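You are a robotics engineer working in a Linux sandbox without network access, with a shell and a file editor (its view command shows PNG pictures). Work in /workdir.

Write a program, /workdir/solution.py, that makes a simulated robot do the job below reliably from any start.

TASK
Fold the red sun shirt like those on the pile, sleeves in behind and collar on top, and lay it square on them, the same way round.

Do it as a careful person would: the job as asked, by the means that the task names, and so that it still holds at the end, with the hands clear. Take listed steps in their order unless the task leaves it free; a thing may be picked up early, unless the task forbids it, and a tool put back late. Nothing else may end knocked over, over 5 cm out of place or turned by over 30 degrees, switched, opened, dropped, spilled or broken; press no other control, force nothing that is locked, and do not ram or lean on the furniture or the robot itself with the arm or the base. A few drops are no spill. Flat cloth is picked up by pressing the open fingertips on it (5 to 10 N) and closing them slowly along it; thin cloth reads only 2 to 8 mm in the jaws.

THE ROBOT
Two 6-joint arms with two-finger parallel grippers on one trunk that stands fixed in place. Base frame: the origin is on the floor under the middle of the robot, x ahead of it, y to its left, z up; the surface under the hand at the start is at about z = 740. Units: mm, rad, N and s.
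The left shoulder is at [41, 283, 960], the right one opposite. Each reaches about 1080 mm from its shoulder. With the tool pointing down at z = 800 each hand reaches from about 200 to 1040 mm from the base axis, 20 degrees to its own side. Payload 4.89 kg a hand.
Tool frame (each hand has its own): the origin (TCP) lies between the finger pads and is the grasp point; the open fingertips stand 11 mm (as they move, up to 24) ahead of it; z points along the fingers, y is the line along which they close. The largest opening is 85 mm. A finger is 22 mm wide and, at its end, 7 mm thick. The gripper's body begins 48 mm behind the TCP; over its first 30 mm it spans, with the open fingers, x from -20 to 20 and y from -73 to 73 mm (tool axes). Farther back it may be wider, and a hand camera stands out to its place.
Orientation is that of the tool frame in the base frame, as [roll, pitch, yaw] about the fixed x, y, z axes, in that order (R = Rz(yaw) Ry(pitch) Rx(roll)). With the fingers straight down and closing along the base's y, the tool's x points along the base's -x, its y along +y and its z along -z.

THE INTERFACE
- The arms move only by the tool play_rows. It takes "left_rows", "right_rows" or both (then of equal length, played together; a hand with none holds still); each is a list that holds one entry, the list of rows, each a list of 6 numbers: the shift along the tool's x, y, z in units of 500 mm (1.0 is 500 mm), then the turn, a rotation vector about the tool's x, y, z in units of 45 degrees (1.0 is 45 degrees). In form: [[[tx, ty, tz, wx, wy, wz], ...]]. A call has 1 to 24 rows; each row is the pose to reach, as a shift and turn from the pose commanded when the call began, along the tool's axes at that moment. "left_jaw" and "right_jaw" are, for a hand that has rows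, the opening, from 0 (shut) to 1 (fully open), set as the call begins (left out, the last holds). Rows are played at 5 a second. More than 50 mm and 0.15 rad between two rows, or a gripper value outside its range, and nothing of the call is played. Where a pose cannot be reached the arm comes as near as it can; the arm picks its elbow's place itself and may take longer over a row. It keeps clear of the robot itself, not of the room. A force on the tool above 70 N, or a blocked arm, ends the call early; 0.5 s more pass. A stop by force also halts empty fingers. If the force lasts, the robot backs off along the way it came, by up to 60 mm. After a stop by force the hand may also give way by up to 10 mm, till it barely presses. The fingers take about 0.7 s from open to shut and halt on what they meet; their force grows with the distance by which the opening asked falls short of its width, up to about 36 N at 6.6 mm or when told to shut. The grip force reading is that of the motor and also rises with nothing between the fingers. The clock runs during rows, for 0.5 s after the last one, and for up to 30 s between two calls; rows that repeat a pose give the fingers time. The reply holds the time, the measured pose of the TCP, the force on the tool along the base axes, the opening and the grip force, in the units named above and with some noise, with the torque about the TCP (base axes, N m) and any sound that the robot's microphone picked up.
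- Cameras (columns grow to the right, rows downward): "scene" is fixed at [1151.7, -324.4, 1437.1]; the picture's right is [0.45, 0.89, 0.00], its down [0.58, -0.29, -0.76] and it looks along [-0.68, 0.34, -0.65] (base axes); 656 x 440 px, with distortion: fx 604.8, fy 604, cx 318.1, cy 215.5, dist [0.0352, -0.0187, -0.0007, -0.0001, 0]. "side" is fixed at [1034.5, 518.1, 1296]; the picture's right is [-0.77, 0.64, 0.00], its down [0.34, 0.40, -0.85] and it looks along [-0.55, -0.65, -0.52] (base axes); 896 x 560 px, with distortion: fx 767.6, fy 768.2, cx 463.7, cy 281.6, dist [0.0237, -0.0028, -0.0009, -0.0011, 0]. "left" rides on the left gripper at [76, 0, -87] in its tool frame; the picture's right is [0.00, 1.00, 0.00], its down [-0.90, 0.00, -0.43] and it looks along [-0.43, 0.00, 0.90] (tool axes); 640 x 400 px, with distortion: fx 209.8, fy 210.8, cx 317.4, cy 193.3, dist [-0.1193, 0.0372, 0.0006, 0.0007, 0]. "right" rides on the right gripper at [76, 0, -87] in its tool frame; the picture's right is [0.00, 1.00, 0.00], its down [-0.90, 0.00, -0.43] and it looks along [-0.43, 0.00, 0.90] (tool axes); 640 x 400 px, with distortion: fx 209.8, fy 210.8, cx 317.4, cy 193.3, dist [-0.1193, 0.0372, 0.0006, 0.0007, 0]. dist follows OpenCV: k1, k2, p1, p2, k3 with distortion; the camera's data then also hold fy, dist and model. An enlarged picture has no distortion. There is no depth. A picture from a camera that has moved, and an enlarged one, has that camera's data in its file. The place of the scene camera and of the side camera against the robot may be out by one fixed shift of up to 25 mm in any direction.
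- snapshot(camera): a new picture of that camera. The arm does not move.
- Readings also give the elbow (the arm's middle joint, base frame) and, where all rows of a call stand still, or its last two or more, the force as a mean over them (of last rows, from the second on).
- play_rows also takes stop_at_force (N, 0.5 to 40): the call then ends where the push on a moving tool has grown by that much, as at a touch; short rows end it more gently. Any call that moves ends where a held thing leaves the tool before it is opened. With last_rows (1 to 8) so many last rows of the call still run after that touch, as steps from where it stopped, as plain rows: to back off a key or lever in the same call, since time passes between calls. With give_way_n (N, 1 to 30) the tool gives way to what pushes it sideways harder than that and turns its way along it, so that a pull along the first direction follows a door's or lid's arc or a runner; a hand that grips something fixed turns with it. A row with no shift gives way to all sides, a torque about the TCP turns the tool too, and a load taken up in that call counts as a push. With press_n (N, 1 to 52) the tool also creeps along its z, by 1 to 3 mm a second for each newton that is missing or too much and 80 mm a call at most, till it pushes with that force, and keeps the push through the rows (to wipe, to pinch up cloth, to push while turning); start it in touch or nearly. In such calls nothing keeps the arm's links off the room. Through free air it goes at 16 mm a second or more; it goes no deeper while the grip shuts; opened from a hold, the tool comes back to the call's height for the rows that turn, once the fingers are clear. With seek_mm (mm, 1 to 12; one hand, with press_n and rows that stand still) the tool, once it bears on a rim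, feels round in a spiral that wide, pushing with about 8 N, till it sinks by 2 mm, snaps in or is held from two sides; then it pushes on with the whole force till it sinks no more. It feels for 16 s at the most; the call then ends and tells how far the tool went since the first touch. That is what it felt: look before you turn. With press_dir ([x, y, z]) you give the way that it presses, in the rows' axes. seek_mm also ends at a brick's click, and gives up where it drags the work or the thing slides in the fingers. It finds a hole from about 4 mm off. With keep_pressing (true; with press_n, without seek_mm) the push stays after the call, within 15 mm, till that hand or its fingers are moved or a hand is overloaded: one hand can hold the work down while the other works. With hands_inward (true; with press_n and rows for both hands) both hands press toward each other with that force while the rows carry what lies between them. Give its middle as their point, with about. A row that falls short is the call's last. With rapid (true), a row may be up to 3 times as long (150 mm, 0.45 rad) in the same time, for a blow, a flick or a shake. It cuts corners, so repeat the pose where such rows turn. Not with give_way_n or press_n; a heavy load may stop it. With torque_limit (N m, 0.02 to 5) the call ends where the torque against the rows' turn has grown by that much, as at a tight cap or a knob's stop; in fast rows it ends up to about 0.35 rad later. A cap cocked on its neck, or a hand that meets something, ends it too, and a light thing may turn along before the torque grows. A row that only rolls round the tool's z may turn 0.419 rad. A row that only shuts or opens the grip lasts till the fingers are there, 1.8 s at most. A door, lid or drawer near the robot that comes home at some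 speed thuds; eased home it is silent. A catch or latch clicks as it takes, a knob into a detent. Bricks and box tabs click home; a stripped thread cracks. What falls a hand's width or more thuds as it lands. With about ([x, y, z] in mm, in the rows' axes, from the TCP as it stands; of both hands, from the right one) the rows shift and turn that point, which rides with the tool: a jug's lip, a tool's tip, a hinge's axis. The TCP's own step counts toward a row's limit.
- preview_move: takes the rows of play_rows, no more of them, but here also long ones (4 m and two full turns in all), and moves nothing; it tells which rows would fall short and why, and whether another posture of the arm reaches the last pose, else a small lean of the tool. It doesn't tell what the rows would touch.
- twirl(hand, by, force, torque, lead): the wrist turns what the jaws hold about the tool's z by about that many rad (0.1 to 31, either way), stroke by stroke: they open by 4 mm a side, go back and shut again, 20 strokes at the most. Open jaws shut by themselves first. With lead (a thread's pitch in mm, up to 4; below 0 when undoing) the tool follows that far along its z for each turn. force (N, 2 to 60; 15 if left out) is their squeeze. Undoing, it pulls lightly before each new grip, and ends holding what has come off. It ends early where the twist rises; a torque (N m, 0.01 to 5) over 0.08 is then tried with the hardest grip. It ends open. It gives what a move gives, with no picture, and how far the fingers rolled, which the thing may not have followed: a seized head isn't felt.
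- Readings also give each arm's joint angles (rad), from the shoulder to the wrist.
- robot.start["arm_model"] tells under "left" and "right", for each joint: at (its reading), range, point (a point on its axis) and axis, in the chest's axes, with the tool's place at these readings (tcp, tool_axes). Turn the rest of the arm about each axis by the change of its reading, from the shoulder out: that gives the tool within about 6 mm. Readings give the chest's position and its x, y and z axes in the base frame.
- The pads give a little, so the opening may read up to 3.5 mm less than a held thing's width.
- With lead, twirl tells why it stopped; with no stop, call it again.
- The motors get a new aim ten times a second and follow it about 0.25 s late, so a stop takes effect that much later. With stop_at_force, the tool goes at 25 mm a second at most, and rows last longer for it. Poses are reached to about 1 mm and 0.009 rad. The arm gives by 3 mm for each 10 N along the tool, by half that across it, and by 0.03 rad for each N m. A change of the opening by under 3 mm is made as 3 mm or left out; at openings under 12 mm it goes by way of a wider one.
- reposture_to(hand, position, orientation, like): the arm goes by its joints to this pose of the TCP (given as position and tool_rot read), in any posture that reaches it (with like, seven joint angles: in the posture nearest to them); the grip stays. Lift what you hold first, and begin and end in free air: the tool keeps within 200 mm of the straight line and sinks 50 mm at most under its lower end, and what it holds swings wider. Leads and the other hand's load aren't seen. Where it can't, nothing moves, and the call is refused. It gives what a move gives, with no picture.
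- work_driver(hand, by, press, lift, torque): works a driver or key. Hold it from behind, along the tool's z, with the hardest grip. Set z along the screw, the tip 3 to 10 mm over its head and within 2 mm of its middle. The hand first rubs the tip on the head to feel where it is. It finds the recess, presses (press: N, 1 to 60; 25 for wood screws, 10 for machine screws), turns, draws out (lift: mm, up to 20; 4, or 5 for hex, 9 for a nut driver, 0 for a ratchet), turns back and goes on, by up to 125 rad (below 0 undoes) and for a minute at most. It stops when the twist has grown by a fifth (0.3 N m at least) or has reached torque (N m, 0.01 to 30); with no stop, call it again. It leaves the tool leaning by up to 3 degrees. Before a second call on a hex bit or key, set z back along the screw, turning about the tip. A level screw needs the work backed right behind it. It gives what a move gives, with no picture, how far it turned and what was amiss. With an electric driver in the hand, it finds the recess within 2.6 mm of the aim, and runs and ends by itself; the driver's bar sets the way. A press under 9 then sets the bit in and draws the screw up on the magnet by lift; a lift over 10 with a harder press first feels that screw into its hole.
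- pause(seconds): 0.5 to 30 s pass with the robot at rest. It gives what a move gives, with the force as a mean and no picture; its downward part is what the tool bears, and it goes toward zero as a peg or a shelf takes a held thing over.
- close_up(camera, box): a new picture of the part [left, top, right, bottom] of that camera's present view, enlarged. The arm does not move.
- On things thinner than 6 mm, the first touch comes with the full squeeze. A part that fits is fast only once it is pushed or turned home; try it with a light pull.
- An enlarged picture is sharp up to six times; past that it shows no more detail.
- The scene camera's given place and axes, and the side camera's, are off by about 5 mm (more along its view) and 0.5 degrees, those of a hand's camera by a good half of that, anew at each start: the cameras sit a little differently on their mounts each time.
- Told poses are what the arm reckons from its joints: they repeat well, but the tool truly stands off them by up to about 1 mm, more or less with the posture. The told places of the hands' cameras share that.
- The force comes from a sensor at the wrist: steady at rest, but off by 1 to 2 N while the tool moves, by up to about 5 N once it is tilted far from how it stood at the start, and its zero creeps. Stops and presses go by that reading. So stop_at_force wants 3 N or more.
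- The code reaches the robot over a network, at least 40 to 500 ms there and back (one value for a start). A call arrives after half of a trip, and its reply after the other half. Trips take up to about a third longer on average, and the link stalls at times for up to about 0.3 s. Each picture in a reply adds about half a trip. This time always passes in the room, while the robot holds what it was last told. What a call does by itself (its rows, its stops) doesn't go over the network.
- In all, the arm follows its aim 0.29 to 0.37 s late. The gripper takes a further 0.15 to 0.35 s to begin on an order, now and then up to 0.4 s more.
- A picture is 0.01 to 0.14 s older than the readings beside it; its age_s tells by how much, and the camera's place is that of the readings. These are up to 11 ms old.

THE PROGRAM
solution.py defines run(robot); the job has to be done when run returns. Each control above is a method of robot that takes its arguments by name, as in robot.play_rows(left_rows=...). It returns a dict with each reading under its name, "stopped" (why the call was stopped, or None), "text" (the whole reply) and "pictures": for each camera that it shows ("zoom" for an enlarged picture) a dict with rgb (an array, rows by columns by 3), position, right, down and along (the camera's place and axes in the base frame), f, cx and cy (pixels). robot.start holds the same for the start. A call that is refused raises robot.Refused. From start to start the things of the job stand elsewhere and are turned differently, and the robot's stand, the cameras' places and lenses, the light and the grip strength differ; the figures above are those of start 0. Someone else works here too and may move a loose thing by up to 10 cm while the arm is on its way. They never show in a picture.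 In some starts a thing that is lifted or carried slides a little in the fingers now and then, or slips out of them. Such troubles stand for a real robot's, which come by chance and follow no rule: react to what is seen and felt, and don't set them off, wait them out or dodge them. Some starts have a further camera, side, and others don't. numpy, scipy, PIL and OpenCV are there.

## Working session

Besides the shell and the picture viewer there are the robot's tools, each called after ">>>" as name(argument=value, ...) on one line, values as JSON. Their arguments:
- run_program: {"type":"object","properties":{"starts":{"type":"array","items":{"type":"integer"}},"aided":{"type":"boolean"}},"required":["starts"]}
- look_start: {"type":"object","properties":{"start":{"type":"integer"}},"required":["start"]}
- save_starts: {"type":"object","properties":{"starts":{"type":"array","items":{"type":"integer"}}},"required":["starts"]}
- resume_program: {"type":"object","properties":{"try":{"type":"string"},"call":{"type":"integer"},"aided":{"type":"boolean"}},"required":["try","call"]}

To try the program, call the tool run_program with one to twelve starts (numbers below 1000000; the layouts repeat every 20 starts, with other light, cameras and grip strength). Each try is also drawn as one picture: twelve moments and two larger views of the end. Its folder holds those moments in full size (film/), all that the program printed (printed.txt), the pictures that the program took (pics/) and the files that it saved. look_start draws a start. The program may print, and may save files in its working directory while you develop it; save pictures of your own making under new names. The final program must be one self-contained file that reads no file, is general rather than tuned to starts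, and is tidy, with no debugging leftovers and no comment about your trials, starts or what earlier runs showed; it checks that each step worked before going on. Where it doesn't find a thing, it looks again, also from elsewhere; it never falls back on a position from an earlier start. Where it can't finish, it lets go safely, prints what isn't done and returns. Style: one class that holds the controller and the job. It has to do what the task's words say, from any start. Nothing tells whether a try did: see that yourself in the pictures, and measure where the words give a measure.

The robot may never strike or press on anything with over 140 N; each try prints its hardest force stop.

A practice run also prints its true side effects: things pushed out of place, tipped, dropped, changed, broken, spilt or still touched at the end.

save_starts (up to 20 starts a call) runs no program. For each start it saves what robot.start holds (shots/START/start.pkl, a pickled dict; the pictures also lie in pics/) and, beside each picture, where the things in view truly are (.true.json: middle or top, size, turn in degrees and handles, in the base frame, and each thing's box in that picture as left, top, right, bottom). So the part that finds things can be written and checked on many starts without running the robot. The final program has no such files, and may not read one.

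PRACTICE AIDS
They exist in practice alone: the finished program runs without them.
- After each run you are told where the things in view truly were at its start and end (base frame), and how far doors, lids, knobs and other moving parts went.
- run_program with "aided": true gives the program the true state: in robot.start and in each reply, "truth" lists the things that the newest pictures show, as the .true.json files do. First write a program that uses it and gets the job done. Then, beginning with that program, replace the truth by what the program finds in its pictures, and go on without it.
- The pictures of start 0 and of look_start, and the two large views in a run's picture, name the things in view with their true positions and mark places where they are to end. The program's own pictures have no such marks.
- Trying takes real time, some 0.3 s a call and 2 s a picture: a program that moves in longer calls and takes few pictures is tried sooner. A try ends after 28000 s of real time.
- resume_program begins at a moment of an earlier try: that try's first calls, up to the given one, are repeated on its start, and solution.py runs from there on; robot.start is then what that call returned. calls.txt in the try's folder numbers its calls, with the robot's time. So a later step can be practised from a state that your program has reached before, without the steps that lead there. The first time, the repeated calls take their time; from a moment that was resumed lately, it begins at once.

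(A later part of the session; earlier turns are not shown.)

View /workdir/dev/m.png

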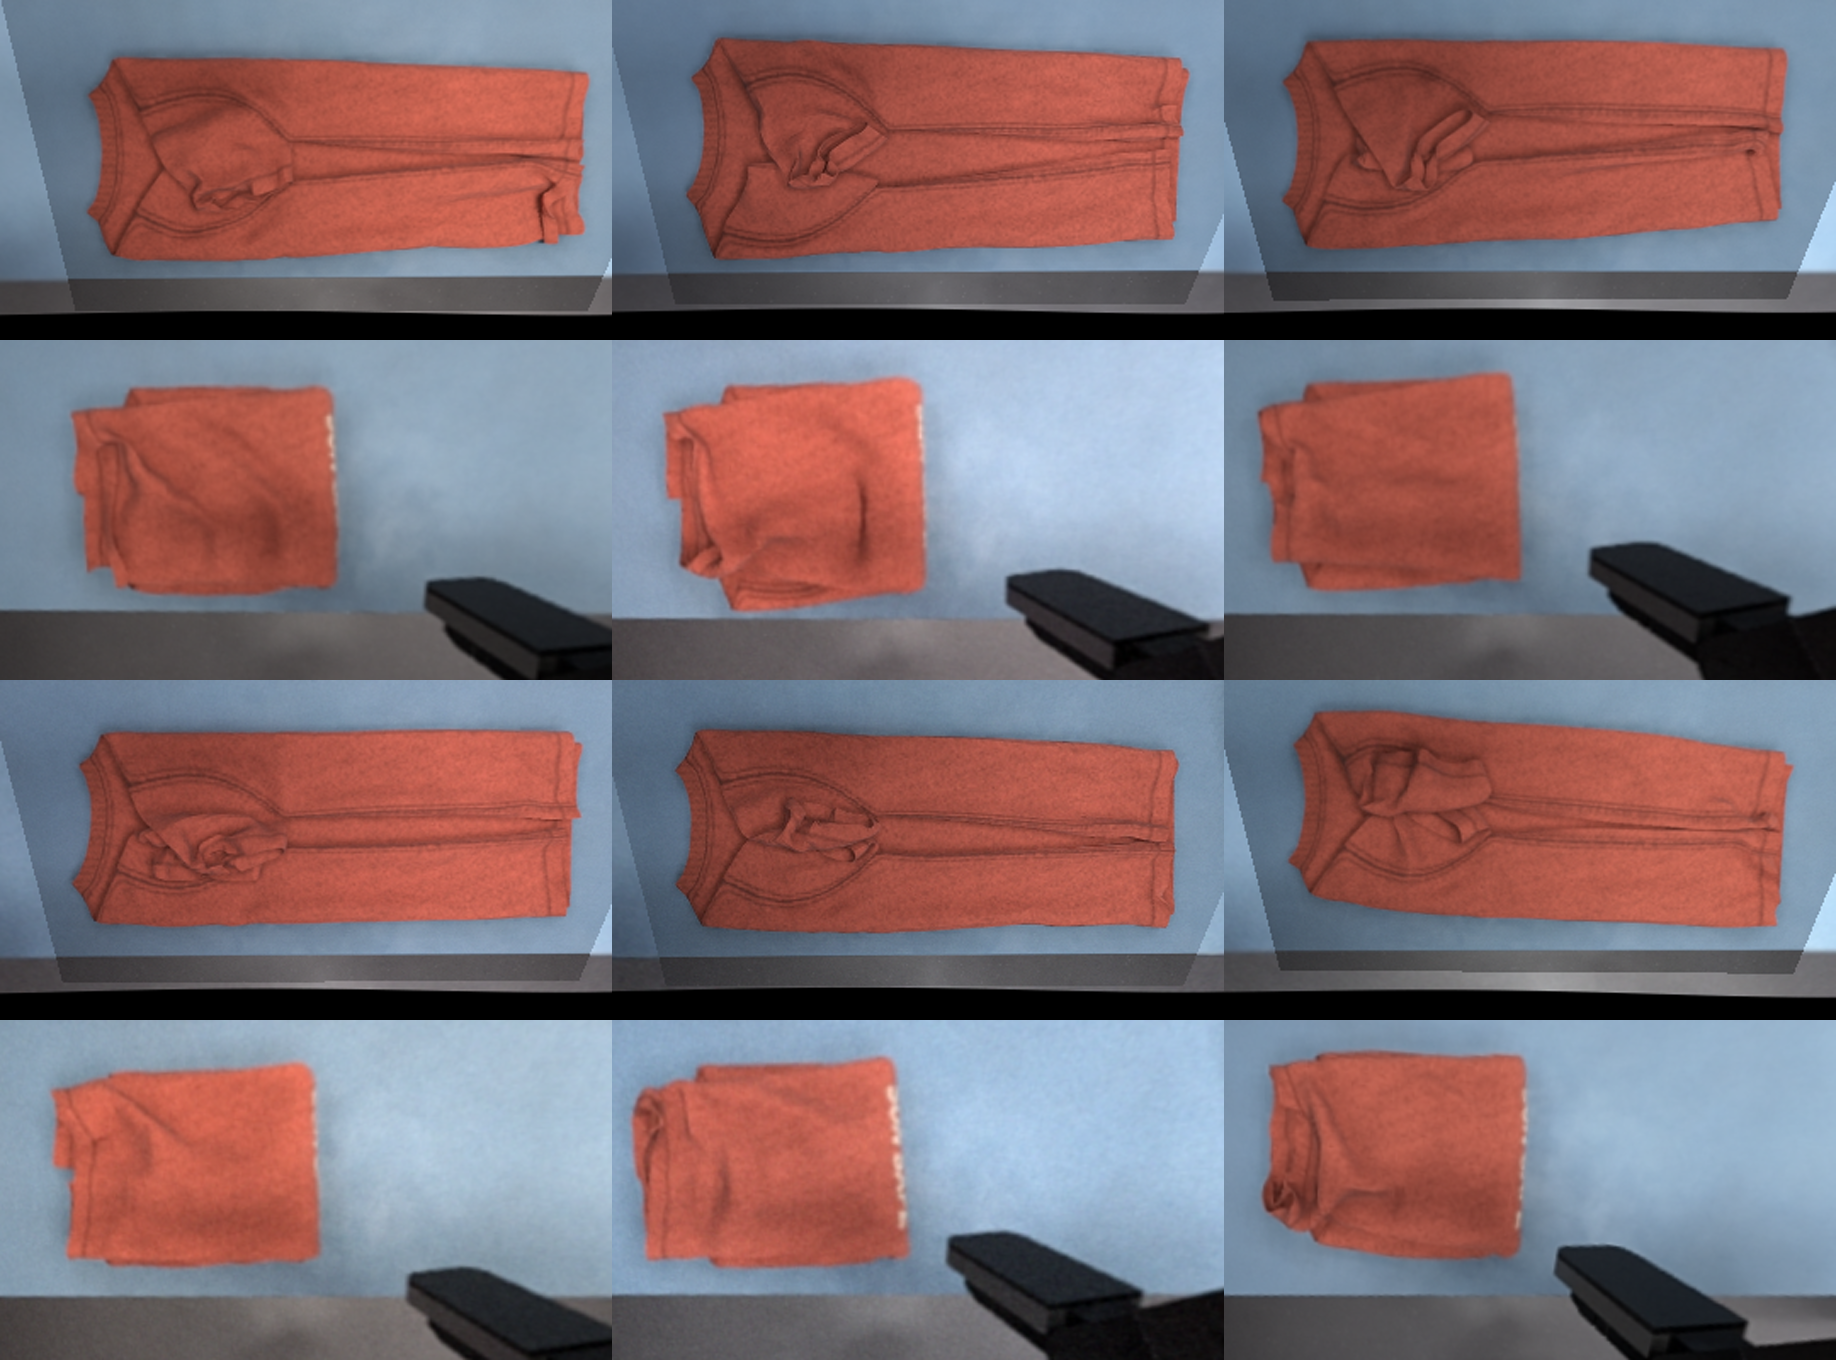

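```bash
cd /workdir; wc -l src/*.py; cat build.sh
```

```text
   147 src/a_head.py
   283 src/b_vision.py
   829 src/c_job.py
  1259 src/core.py
   178 src/z_dev.py
  2696 total
cd /workdir/src
cat a_head.py b_vision.py c_job.py > core.py
if [ "$1" = dev ]; then cat core.py z_dev.py > ../solution.py; else cp core.py ../solution.py; fi
if [ -n "$2" ]; then sed -i "s#^RESUME = None#RESUME = '/workdir/runs/$2'#" ../solution.py; fi
python3 -m py_compile ../solution.py && wc -l ../solution.py
```

```bash
cd /workdir; cat src/c_job.py | head -520
```

```text
# ----- the job -----

HOME = {'left': (at((800, 200), 430), attitude(0, (8, 0))), 'right': (at((760, -330), 250), attitude(0))}
ASIDE = {'left': (at((660, 500), 360), attitude(0)), 'right': HOME['right']}
LOOKOUTS = (HOME['left'], (at((760, 40), 430), attitude(0, (8, 0))), (at((760, 400), 430), attitude(0)))
ROUNDS = 60             # how often the shirt may be looked at and laid anew
REACH = 1035.0          # how far from its base an arm can pinch
HANGING = 455.0         # the height at which the shirt hangs clear of the table
FIRM_PINCH = 1.2        # the opening that a good pinch of cloth reads at least
OPEN_TIPS = 12.0        # how much shorter the fingers are when wide open
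ROUNDED_EDGE = 5.0      # how much of a folded shirt's edge is hidden from above
FOLD_SHIFT = 27.0       # how far a pinch of the packet's fold moves that fold toward the hem
FOLD_GRIP = 68.0        # how far from its middle each hand holds the packet's fold
# The fingers' way in laying the packet on the pile: ahead of the pile's fold, over its top, and their lean.
DRAPE = ((142, 255, 60), (203, 238, 65), (193, 195, 65), (117, 114, 60), (43, 36, 55), (12, 14, 55))


class Job:
    """The controller of the two arms, and the job that they do."""

    def __init__(self, robot):
        self.robot = robot
        self.reply = robot.start
        chest = np.array(robot.start['chest position'], float)
        self.arms = {hand: arm_geometry(robot.start['arm_model'][hand], chest) for hand in HANDS}
        self.pose = {hand: self.measured(hand) for hand in HANDS}
        self.chance = np.random.default_rng(0)
        self.near_edge = self.left_edge = self.pile = self.sight = None
        self.laid = None        # how the shirt was last laid down
        self.held = []          # where the fingers then let go of it
        self.angles = [-50, 30, -20, 60, 0, -90, 90]    # the ways in which to try for a corner, in turn
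        self.rounds = 0
        self.home = None        # the pile as it stood before the hands first came to it
        self.covered = False    # whether the shirt may lie on the pile

    # ----- planning and making moves -----

    def ask(self, control, **arguments):
        try:
            self.reply = {**self.reply, 'stopped': None, **getattr(self.robot, control)(**arguments)}
        except self.robot.Refused as refusal:
            raise Trouble('the robot refused a call (%s)' % refusal)
        return self.reply

    def measured(self, hand):
        """A hand's pose as read: the point between its fingertips, and its axes."""
        axes = Rotation.from_euler('xyz', self.reply[hand + '_tool_rot']).as_matrix()
        return np.array(self.reply[hand + '_position'], float) + FINGERTIP * axes[:, 2], axes

    def spot(self, hand):
        return self.pose[hand][0][:2]

    def height(self, hand):
        return self.pose[hand][0][2] - TABLE_Z

    def yaw(self, hand):
        return yaw_and_lean(self.pose[hand][1])[0]

    def heading(self, hand, point):
        return bearing(point[:2] - self.arms[hand]['base'][:2])

    def settle(self, options):
        """Picks one of each hand's poses, given as (tips, tool axes, costs), so that both arms reach and keep apart."""
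        strain, balls, alone = {}, {}, {}
        for hand, (tip, axes, costs) in options.items():
            strain[hand], balls[hand] = posture(self.arms[hand], tip, axes)
            alone[hand] = np.argmin(strain[hand] + costs)
        found = []
        for order in (HANDS, HANDS[::-1]):
            pick = dict(alone)
            for hand, other in (order, order[::-1]) * 2:
                crowd = crowding(balls[hand], balls[other][pick[other]])
                pick[hand] = np.argmin(strain[hand] + options[hand][2] + crowd)
                if crowd[pick[hand]] == 0 and pick == alone:
                    break
            worst = crowd[pick[hand]] + sum(strain[h][pick[h]] for h in HANDS)
            found.append((worst + sum(options[h][2][pick[h]] for h in HANDS), worst, pick))
            if pick == alone:
                break
        _, worst, pick = min(found, key=lambda choice: choice[0])
        return {h: (options[h][0][pick[h]], options[h][1][pick[h]]) for h in HANDS}, worst

    @staticmethod
    def fixed(pose):
        return pose[0][None], pose[1][None], np.zeros(1)

    def leaning(self, hand, tip, yaw, wanted):
        """The ways a hand may lean at a point of a path, the cheaper the nearer to the lean wanted."""
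        heading = self.heading(hand, tip)
        leans = np.concatenate([[wanted], LEANS @ towards([heading, heading + 90])])
        return np.tile(tip, (len(leans), 1)), attitude(yaw, leans), 0.3 * distance(leans, wanted) ** 2

    def route(self, stops, start=None):
        """Poses along straight lines through the stops, and the worst strain on the way.

        A stop gives for a hand (tip, yaw), which leaves its lean free, or (tip, tool axes)."""
        poses, worst = [dict(start or self.pose)], 0.0
        for stop in stops:
            begin = poses[-1]
            yaws = {hand: yaw_and_lean(begin[hand][1])[0] for hand in stop}
            swings = {hand: wrap((yaw_and_lean(turn)[0] if np.ndim(turn) else turn) - yaws[hand])
                      for hand, (_, turn) in stop.items()}
            pieces = int(np.ceil(max(max(distance(stop[h][0], begin[h][0]) / 90, abs(swings[h]) / 19, 1)
                                     for h in stop)))
            for k in range(1, pieces + 1):
                options = {hand: self.fixed(poses[-1][hand]) for hand in HANDS}
                for hand, (tip, turn) in stop.items():
                    here = begin[hand][0] + (tip - begin[hand][0]) * k / pieces
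                    lean = yaw_and_lean(poses[-1][hand][1])[1]
                    if np.ndim(turn) and k == pieces:
                        options[hand] = self.fixed((tip, turn))
                        continue
                    lean = lean + (yaw_and_lean(turn)[1] - lean) / (pieces - k + 1) if np.ndim(turn) else lean / 2
                    options[hand] = self.leaning(hand, here, yaws[hand] + swings[hand] * k / pieces, lean)
                pose, strain = self.settle(options)
                poses.append(pose)
                worst = max(worst, strain)
        return poses, worst

    def play(self, rows, jaws=None, **how):
        """Plays rows of poses for the hands that they name; tells whether the hands got there."""
        for hand in rows[0]:
            tip, axes = self.pose[hand]
            tcp = tip - FINGERTIP * axes[:, 2]
            how[hand + '_rows'] = [[[*(axes.T @ (to - FINGERTIP * turn[:, 2] - tcp) / 500).tolist(),
                                     *(Rotation.from_matrix(axes.T @ turn).as_rotvec() / (np.pi / 4)).tolist()]
                                    for to, turn in (row[hand] for row in rows)]]
            if jaws and hand in jaws:
                how[hand + '_jaw'] = jaws[hand] / FULL_OPENING
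        arrived = not self.ask('play_rows', **how)['stopped']
        for hand, (tip, axes) in rows[-1].items():
            real_tip, real_axes = self.measured(hand)
            turned = Rotation.from_matrix(axes.T @ real_axes).magnitude() > 0.02
            self.pose[hand] = real_tip if distance(real_tip, tip) > 1.5 else tip, real_axes if turned else axes
            arrived = arrived and distance(real_tip, tip) < 15
        return arrived

    def rows_through(self, poses, hands, step):
        """Rows that take the hands from where they are through the poses, in steps that the robot allows."""
        rows, last = [], self.pose
        for pose in poses:
            shifts = {h: pose[h][0] - last[h][0] for h in hands}
            turns = {h: Rotation.from_matrix(last[h][1].T @ pose[h][1]).as_rotvec() for h in hands}
            count = max(int(np.ceil(max(np.linalg.norm(shifts[h]) / step, np.linalg.norm(turns[h]) / 0.14, 1) - 1e-6))
                        for h in hands)
            rows += [{h: (last[h][0] + shifts[h] * share,
                          last[h][1] @ Rotation.from_rotvec(turns[h] * share).as_matrix()) for h in hands}
                     for share in np.arange(1, count + 1) / count]
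            last = pose
        return rows

    def follow(self, poses, hands, step, jaws):
        while poses:
            rows = self.rows_through(poses, hands, step)
            if not self.play(rows[:24], jaws):
                raise Trouble('a move ended early (%s)' % (self.reply['stopped'] or 'it fell short'))
            poses, jaws = rows[24:], None

    def travel(self, *ways, step=45.0, jaws=None, anyhow=False):
        """Goes the first of the ways, each a list of stops, that is within reach; if anyhow, else the easiest."""
        routes = []
        for stops in ways:
            routes.append(self.route(stops))
            if routes[-1][1] < FORBIDDEN:
                break
        poses, strain = min(routes, key=lambda route: route[1])
        if strain >= FORBIDDEN and not anyhow:
            raise Trouble('a path is out of reach')
        self.follow(poses[1:], [hand for hand in HANDS if any(hand in stop for stop in ways[0])], step, jaws)

    def move_empty(self, goal, jaws=None):
        """Takes empty hands through free air, together or one after the other."""
        ways = [goal], *([{hand: goal[hand]}, goal] for hand in goal)
        try:
            self.travel(*ways, jaws=jaws, anyhow=True)
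        except Trouble:
            if 'left the tool' not in (self.reply['stopped'] or ''):
                raise
            self.travel(*ways, jaws=jaws, anyhow=True)

    def stay(self, hands, jaws, **how):
        self.play([{hand: self.pose[hand] for hand in hands}] * 2, jaws, **how)

    # ----- holding cloth -----

    def holds(self, hand):
        return 0.5 < self.reply[hand + '_width'] < 18

    def usable(self, hand):
        """The points of the shirt at which a hand may pinch it."""
        points = self.sight.points
        gap = -lookup(depth_map(hull_mask(self.pile.corners)), points)
        return points[(distance(points, self.arms[hand]['base'][:2]) < REACH) & (gap > 40)
                      & (points[:, 0] > self.near_edge + 6) & (points[:, 1] < self.left_edge - 6)]

    def nearest_usable(self, hand, spot, within=45.0):
        points = self.usable(hand)
        if not len(points) or distance(points, spot).min() > within:
            return None
        nearest = points[np.argmin(distance(points, spot))]
        return points[distance(points, nearest) < 12].mean(0)

    def grips(self, spots, closing, leeway, turn=0.0, shifts=None):
        """Poses for pinching at {hand: spot}, closing in about that direction.

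        They suit hands that are then to turn by so much, or to shift by {hand: shift} without turning."""
        options = {hand: self.fixed(ASIDE[hand]) for hand in HANDS}
        for hand, spot in spots.items():
            heading = self.heading(hand, spot)
            ways = [(heading + wrap(closing + square + off - heading), off, tilt)
                    for off in np.linspace(-leeway, leeway, 2 * int(leeway // 10) + 1)
                    for square in (90, -90) for tilt in range(-20, 50, 5)]
            axes = np.array([attitude(yaw, tilt * towards(yaw)) for yaw, _, tilt in ways])
            costs = np.array([0.5 * tilt ** 2 + 0.3 * off ** 2 + 0.1 * (yaw + turn - heading) ** 2
                              for yaw, off, tilt in ways])
            # Leaning fingers touch with their rear corners, which are set on the spot.
            tips = np.array([at(spot + np.clip(tilt / 2, -8, 8) * towards(yaw), 4) for yaw, _, tilt in ways])
            for shift in [(0, 0)] + ([shifts[hand]] if shifts else []):
                costs = costs + posture(self.arms[hand], tips + [*shift, 66], axes)[0]
            options[hand] = tips, axes, costs
        return self.settle(options)

    def pinch(self, grips, hands, opening=26.0, top=12.0, floor=0.0):
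        """Pinches up cloth that lies between the heights floor and top; a thin pinch is tried again farther in."""
        self.move_empty({h: (at(grips[h][0], top + 70), grips[h][1]) if h in hands else grips[h] for h in HANDS},
                        jaws={hand: opening for hand in hands})
        self.travel([{h: (at(grips[h][0], top + 14), grips[h][1]) for h in hands}], anyhow=True)
        for hand in hands:
            spot, axes = grips[hand][0][:2], grips[hand][1]
            around = self.sight.points[distance(self.sight.points, spot) < 50]
            inward = unit(around.mean(0) - spot) if len(around) else np.zeros(2)
            for attempt in range(3):
                if attempt:
                    spot = spot + 8 * inward
                    self.stay([hand], {hand: opening})
                    self.travel([{hand: (at(spot, top + 14), axes)}], anyhow=True)
                heights = np.linspace(top + 14, floor - 4, 4 + int((top - floor) // 50))[1:]
                self.play([{hand: (at(spot, height), axes)} for height in heights], stop_at_force=4)
                self.stay([hand], {hand: 0}, press_n=6, press_dir=(-axes[2]).tolist())
                if self.reply[hand + '_width'] > FIRM_PINCH:
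                    break
            if not self.holds(hand):
                raise Trouble('the fingers caught no cloth')

    def carry(self, hands, *ways, step=45.0):
        self.travel(*ways, step=step)
        if not all(self.holds(hand) for hand in hands):
            raise Trouble('the cloth slipped from the fingers')

    def release(self, hands, opening=36.0):
        self.held = [self.spot(hand) for hand in hands]
        self.stay(hands, {hand: opening for hand in hands})
        height = max(self.height(hand) for hand in hands) + 70
        self.travel([{hand: (at(self.spot(hand), height), self.yaw(hand)) for hand in hands}], anyhow=True)

    def slide(self, paths, yaw, top, force):
        """Presses open fingertips on cloth that lies so high, and draws it along each hand's (from, to)."""
        axes, top = attitude(yaw), top - OPEN_TIPS
        self.move_empty({hand: (at(path[0], top + 45), axes) for hand, path in paths.items()},
                        jaws={hand: FULL_OPENING for hand in paths})
        for hand, path in paths.items():
            self.play([{hand: (at(path[0], top + height), axes)} for height in (25, 12, 0, -12)], stop_at_force=4)
        self.stay(paths, None, press_n=force)
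        self.play([{hand: (at(start + share * (end - start), self.height(hand)), axes)
                    for hand, (start, end) in paths.items()} for share in np.linspace(0, 1, 10)[1:]], press_n=force)
        self.move_empty({hand: (at(self.spot(hand), top + 70), axes) for hand in paths})

    def let_go(self):
        """Lays down whatever the hands hold, and lifts them clear."""
        self.pose = {hand: self.measured(hand) for hand in HANDS}
        aloft = [hand for hand in HANDS if self.holds(hand) and self.height(hand) > 130]
        if len(aloft) == 2:
            shift = np.array([850, self.pile_left() + 300]) - (self.spot('left') + self.spot('right')) / 2
            self.travel([{h: (at(self.spot(h) + shift, height), self.yaw(h)) for h in HANDS}
                         for height in (self.height('left'), 30)], anyhow=True)
            self.release(HANDS)
        elif aloft:
            self.move_empty({hand: ASIDE[hand] for hand in HANDS if hand not in aloft})
            self.lay_strip(aloft[0])
        elif low := [hand for hand in HANDS if self.height(hand) <= 130]:
            self.release(low)

    # ----- looking -----

    def snapshot(self, camera):
        return self.ask('snapshot', camera=camera)['pictures'][camera]

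    def pile_left(self):
        return self.pile.corners[:, 1].max()

    def view_stack(self, near):
        """Looks down on the sun near a point: the print's frame, its height and the cloth around it; or None."""
        over, pictures, suns = Frame(near, self.pile.sun.angle if self.pile else 0), [], []
        for side in (-55, 55):
            self.move_empty({'right': (at(place(over, (45, side)), 270), over.angle)}, jaws={'right': FULL_OPENING})
            pictures.append(self.snapshot('right'))
            seen = [sun for sun in find_suns(plan_view(pictures[-1], 50)) if distance(sun, near) < 110]
            if not seen:
                return None
            suns.append(min(seen, key=lambda sun: distance(sun, near)))
        height = min(np.arange(-10, 150, 0.5),
                     key=lambda h: distance(*(seen_at(p, sun, 50, h) for p, sun in zip(pictures, suns))))
        views = [plan_view(picture, height) for picture in pictures]
        frame = find_print((views[0] + views[1]) / 2, near, 130)
        parts = blobs(cloth_mask(views[0]) & cloth_mask(views[1]), 10000)
        parts = [part for part in parts if frame and lookup(part, frame.origin)]
        return Stack(frame, height, parts[0]) if parts else None

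    def view_cloth(self, over, near, height):
        """Looks from the right hand, held over a frame, at the cloth that lies so high near a point."""
        self.move_empty({'left': ASIDE['left'], 'right': (at(over.origin, 270), over.angle)},
                        jaws={'right': FULL_OPENING})
        view = plan_view(self.snapshot('right'), height)
        parts = [part for part in blobs(cloth_mask(view), 10000) if distance(GRID[part].mean(0), near) < 130]
        if not parts:
            raise Trouble('the folded shirt was lost from sight')
        return view, parts[0]

    def overhang(self):
        """How far cloth sticks out past the pile's sides and past its ends, seen from straight over each side."""
        fold, sides, ends = self.pile.fold, [], []
        for side in (1, -1):
            over = Frame(place(fold, (95, side * (self.pile.half_width + 8))), fold.angle)
            u, v = local(fold, GRID[self.view_cloth(over, self.pile.corners.mean(0), self.pile.seen_height + 12)[1]]).T
            sides.append((side * v).max() - self.pile.half_width)
            ends += [-u[side * v > 0].min(), u[side * v > 0].max() - self.pile.length + ROUNDED_EDGE]
        print('overhang', np.round(sides), np.round(ends))
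        return max(sides), max(ends)

    def feel_height(self, spot, guess):
        """The height of the cloth at a spot, by a light touch of the shut right hand."""
        self.move_empty({'right': (at(spot, guess + 32), 0)}, jaws={'right': 12})
        axes = self.pose['right'][1]
        self.play([{'right': (at(spot, height), axes)} for height in np.linspace(guess + 32, 0, 9)[1:]], stop_at_force=3)
        height = self.height('right')
        self.move_empty({'right': (at(spot, height + 60), 0)})
        return height

    def measure_pile(self, near):
        """The pile whose sun lies near a point, or None if no neatly folded shirt is there."""
        top = self.view_stack(near)
        if top is None:
            return None
        u, v = local(top.sun, GRID[top.mask]).T
        fold = u[np.abs(v) < 40].min()
        half_width = np.ptp(v[(np.abs(u) < 30) & (np.abs(v) < 125)]) / 2 + ROUNDED_EDGE
        pile = Pile(top.sun, top.height, top.height, half_width, COLLAR_U - SUN_U - fold)
        if (top.height < 5 or not 70 < half_width < 120 or not -125 < fold < -45
                or top.mask[hull_mask(pile.corners)].mean() < 0.7):
            return None
        return pile._replace(height=self.feel_height(top.sun.origin, top.height))

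    def find_pile_again(self, near):
        """Finds the pile near a point; tells whether its own top shows there."""
        top = self.view_stack(near)
        if top is None or abs(top.height - self.pile.seen_height) > 6:
            return False
        self.pile = self.pile._replace(sun=top.sun)
        return True

    def survey(self):
        """Finds the table's edges and the pile."""
        for lookout in LOOKOUTS:
            self.move_empty({'left': lookout, 'right': HOME['right']})
            picture = self.snapshot('left')
            self.near_edge, self.left_edge = table_edges(plan_view(picture, 0)) or (self.near_edge, self.left_edge)
            if self.pile is None:
                for sun in find_suns(plan_view(self.snapshot('right'), 40)) + find_suns(plan_view(picture, 40)):
                    if distance(sun, self.arms['right']['base'][:2]) < 950:
                        self.pile = self.pile or self.measure_pile(sun)
            if self.pile and self.near_edge:
                return
        raise Trouble('the pile or the table was not found')

    def track_pile(self, picture):
        """Finds the pile again if the picture shows that it was moved."""
        gaps = {distance(sun, self.pile.sun.origin): sun for sun in find_suns(plan_view(picture, self.pile.height))}
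        if 30 < min(gaps, default=0) < 140:
            self.find_pile_again(gaps[min(gaps)])
            self.move_empty({'right': HOME['right']})

    def look(self, height=6.0):
        """Looks down on the shirt, whose outline lies about so high over the table."""
        for lookout in LOOKOUTS:
            self.move_empty({'left': lookout, 'right': HOME['right']}, jaws={hand: FULL_OPENING for hand in HANDS})
            picture = self.snapshot('left')
            self.track_pile(picture)
            outlines = [seen_at(picture, self.pile.corners, level, height) for level in (0, self.pile.height)]
            free = ~morph(hull_mask(np.concatenate(outlines)), cv2.MORPH_DILATE, 24)
            view = plan_view(picture, height)
            parts = blobs(cloth_mask(view) & free, 9000)
            if not parts:
                continue
            pixels = project(picture, [at(point, height) for point in outline(parts[0])])
            size = picture['rgb'].shape[1::-1]
            box = [*np.clip(pixels.min(0) - 16, 0, size), *np.clip(pixels.max(0) + 16, 0, size)]
            zoom = plan_view(self.ask('close_up', camera='left', box=[int(b) for b in box])['pictures']['zoom'], height)
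            sharp = morph(zoom.sum(2) > 0, cv2.MORPH_ERODE, 3)
            view[sharp] = zoom[sharp]
            self.sight = make_sight(view, (blobs(cloth_mask(view) & free, 9000) or parts)[0])
            return
        self.covered = True
        raise Trouble('the shirt is not in sight')

    # ----- spreading the shirt out -----

    def lay_strip(self, hand):
        """Lifts the shirt that one hand holds and draws it out over the table."""
        y = max(-50, self.pile_left() + 90)
        if hand == 'left':
            path = [((830, (self.spot(hand)[1] + 100) / 2), 400), ((830, y + 20), 560), ((830, y), 520),
                    ((830, y + 380), 110), ((830, min(y + 520, self.left_edge - 80)), 18)]
        else:
            path = [((820, self.spot(hand)[1]), 480), ((820, y + 20), 480), ((800, y + 230), 30)]
        path.insert(0, (self.spot(hand), max(60, self.height(hand) + 20)))
        self.carry([hand], *([{hand: (at(xy, height), yaw if k else self.yaw(hand))} for k, (xy, height) in enumerate(path)]
                             for yaw in (self.yaw(hand), 0)))
        self.release([hand])
        self.laid = 'strip'

    def lay_by_one(self, target):
        """Picks the shirt up near a point and lays it out as a strip; tells whether a hand could reach."""
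        for hand in HANDS:
            spot = self.nearest_usable(hand, target)
            if spot is not None:
                grips, strain = self.grips({hand: spot}, 90, 90)
                if strain < FORBIDDEN:
                    self.pinch(grips, [hand], top=30)
                    self.lay_strip(hand)
                    return True
        return False

    @staticmethod
    def pair(yaws, middle, height, angle, half, lean=None):
        """A stop for two hands that hold the shirt between them and face that way."""
        stop = {}
        for hand, side in zip(HANDS, (1, -1)):
            yaw = yaws[hand] + angle
            stop[hand] = (at(middle + side * half * towards(angle + 90), height),
                          yaw if lean is None else attitude(yaw, lean * towards(angle)))
        return stop

    def hang(self, left, right, turn=0.0):
        """Lifts the shirt by two points and pulls it taut: the hands' yaws and half their span, or None.

        The holds are chosen so that the hands can turn on by so much."""
        spots = {hand: self.nearest_usable(hand, target) for hand, target in zip(HANDS, (left, right))}
        if any(spot is None for spot in spots.values()):
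            return None
        middle, half = (spots['left'] + spots['right']) / 2, distance(*spots.values()) / 2
        angle = wrap(bearing(spots['left'] - spots['right']) - 90)
        if abs(angle) > 115:
            return None
        grips, strain = self.grips(spots, angle + 90, 90, turn - angle)
        yaws = {hand: yaw_and_lean(grips[hand][1])[0] - angle for hand in HANDS}
        aloft = np.array([self.near_edge + 160, max(95, self.pile_left() + 50 + half)])
        stops = [self.pair(yaws, middle + 25 * unit(aloft - middle), 80, angle, 0.97 * half),
                 self.pair(yaws, aloft + [15, -25], 300, 0.55 * angle, 0.95 * half),
                 self.pair(yaws, aloft, HANGING, -5, 0.95 * half)]
        if max(strain, self.route(stops, grips)[1]) >= FORBIDDEN:
            return None
        self.pinch(grips, HANDS, top=15)
        self.carry(HANDS, stops)
        spans = np.linspace(0.95 * half, max(275, half), 8)[1:]
        self.play([{hand: (tip, self.pose[hand][1]) for hand, (tip, _) in self.pair(yaws, aloft, HANGING, -5, span).items()}
                   for span in spans], stop_at_force=3)
        if not all(self.holds(hand) for hand in HANDS):
            raise Trouble('the cloth slipped from the fingers')
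        return yaws, distance(self.spot('left'), self.spot('right')) / 2 - 6

    def lay_toward_robot(self, yaws, half):
        """Touches the hanging shirt down far off and draws it flat toward the table's near edge."""
        lane = max(70, self.pile_left() + max(240, half + 50))
        end = np.array([self.near_edge + 43, lane + 25])
        ways = []
        for far in range(1085, 940, -15):
            ways.append([self.pair(yaws, np.array([900, lane + 10]), HANGING - 5, -5, half),
                         self.pair(yaws, np.array([far, lane]), 440, -5, half),
                         self.pair(yaws, np.array([far, lane]), 395, -5, half),
                         self.pair(yaws, end + [107, -5], 70, -3, half, 45),
                         self.pair(yaws, end + [42, 0], 25, -1, half, 40),
                         self.pair(yaws, end, 14, 0, half, 40)])
        self.carry(HANDS, *ways, step=46)
        self.release(HANDS)

    def lay_sideways(self, yaws, half, shake_out):
        """Lays the shirt that hangs by its hem across the table, collar to the left.

        Sleeves hang toward the side that lay underneath. To shake them out, the other side is set down first."""
        lane = Frame(np.array([self.near_edge + 208, max(-66, self.pile_left() + 66)]), 85)
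        ways = []
        for far in min(470, self.left_edge - 150 - lane.origin[1]) - np.arange(0, 80, 15):
            path = [(far - 230, HANGING)]
            if shake_out:
                path += [(far - 230, 410), (far - 20, 190), (far - 20, 330)]
            path += [(far, 445), (far - 10, 395), (100, 70), (0, 15)]
            ways.append([self.pair(yaws, place(lane, (along, 0)), height, lane.angle - 180, half)
                         for along, height in path])
        self.carry(HANDS, *ways, step=46)
        self.release(HANDS)

    def lay_by_two(self, spots):
        """Stretches the shirt between two points and lays it down; tells whether the hands could reach."""
        left, right = sorted(spots, key=lambda spot: -spot[1])
        hold = self.hang(left, right) or self.hang(right, left)
        if hold:
            self.lay_toward_robot(*hold)
            self.laid = 'pair'
        return bool(hold)

    def lay_by_hem(self, facing, front_up, swap):
        """Lays the shirt out by its hem, turning it over if the hands swap corners; tells whether they could reach."""
        left, right = (corner(self.sight.points, facing + off) for off in (45, -45))
        hold = self.hang(right, left, -100) if swap else self.hang(left, right)
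        if hold:
            self.lay_sideways(*hold, not front_up)
            self.laid = 'hem'
        return bool(hold)

    def likely_ends(self, laid, sleeves):
```

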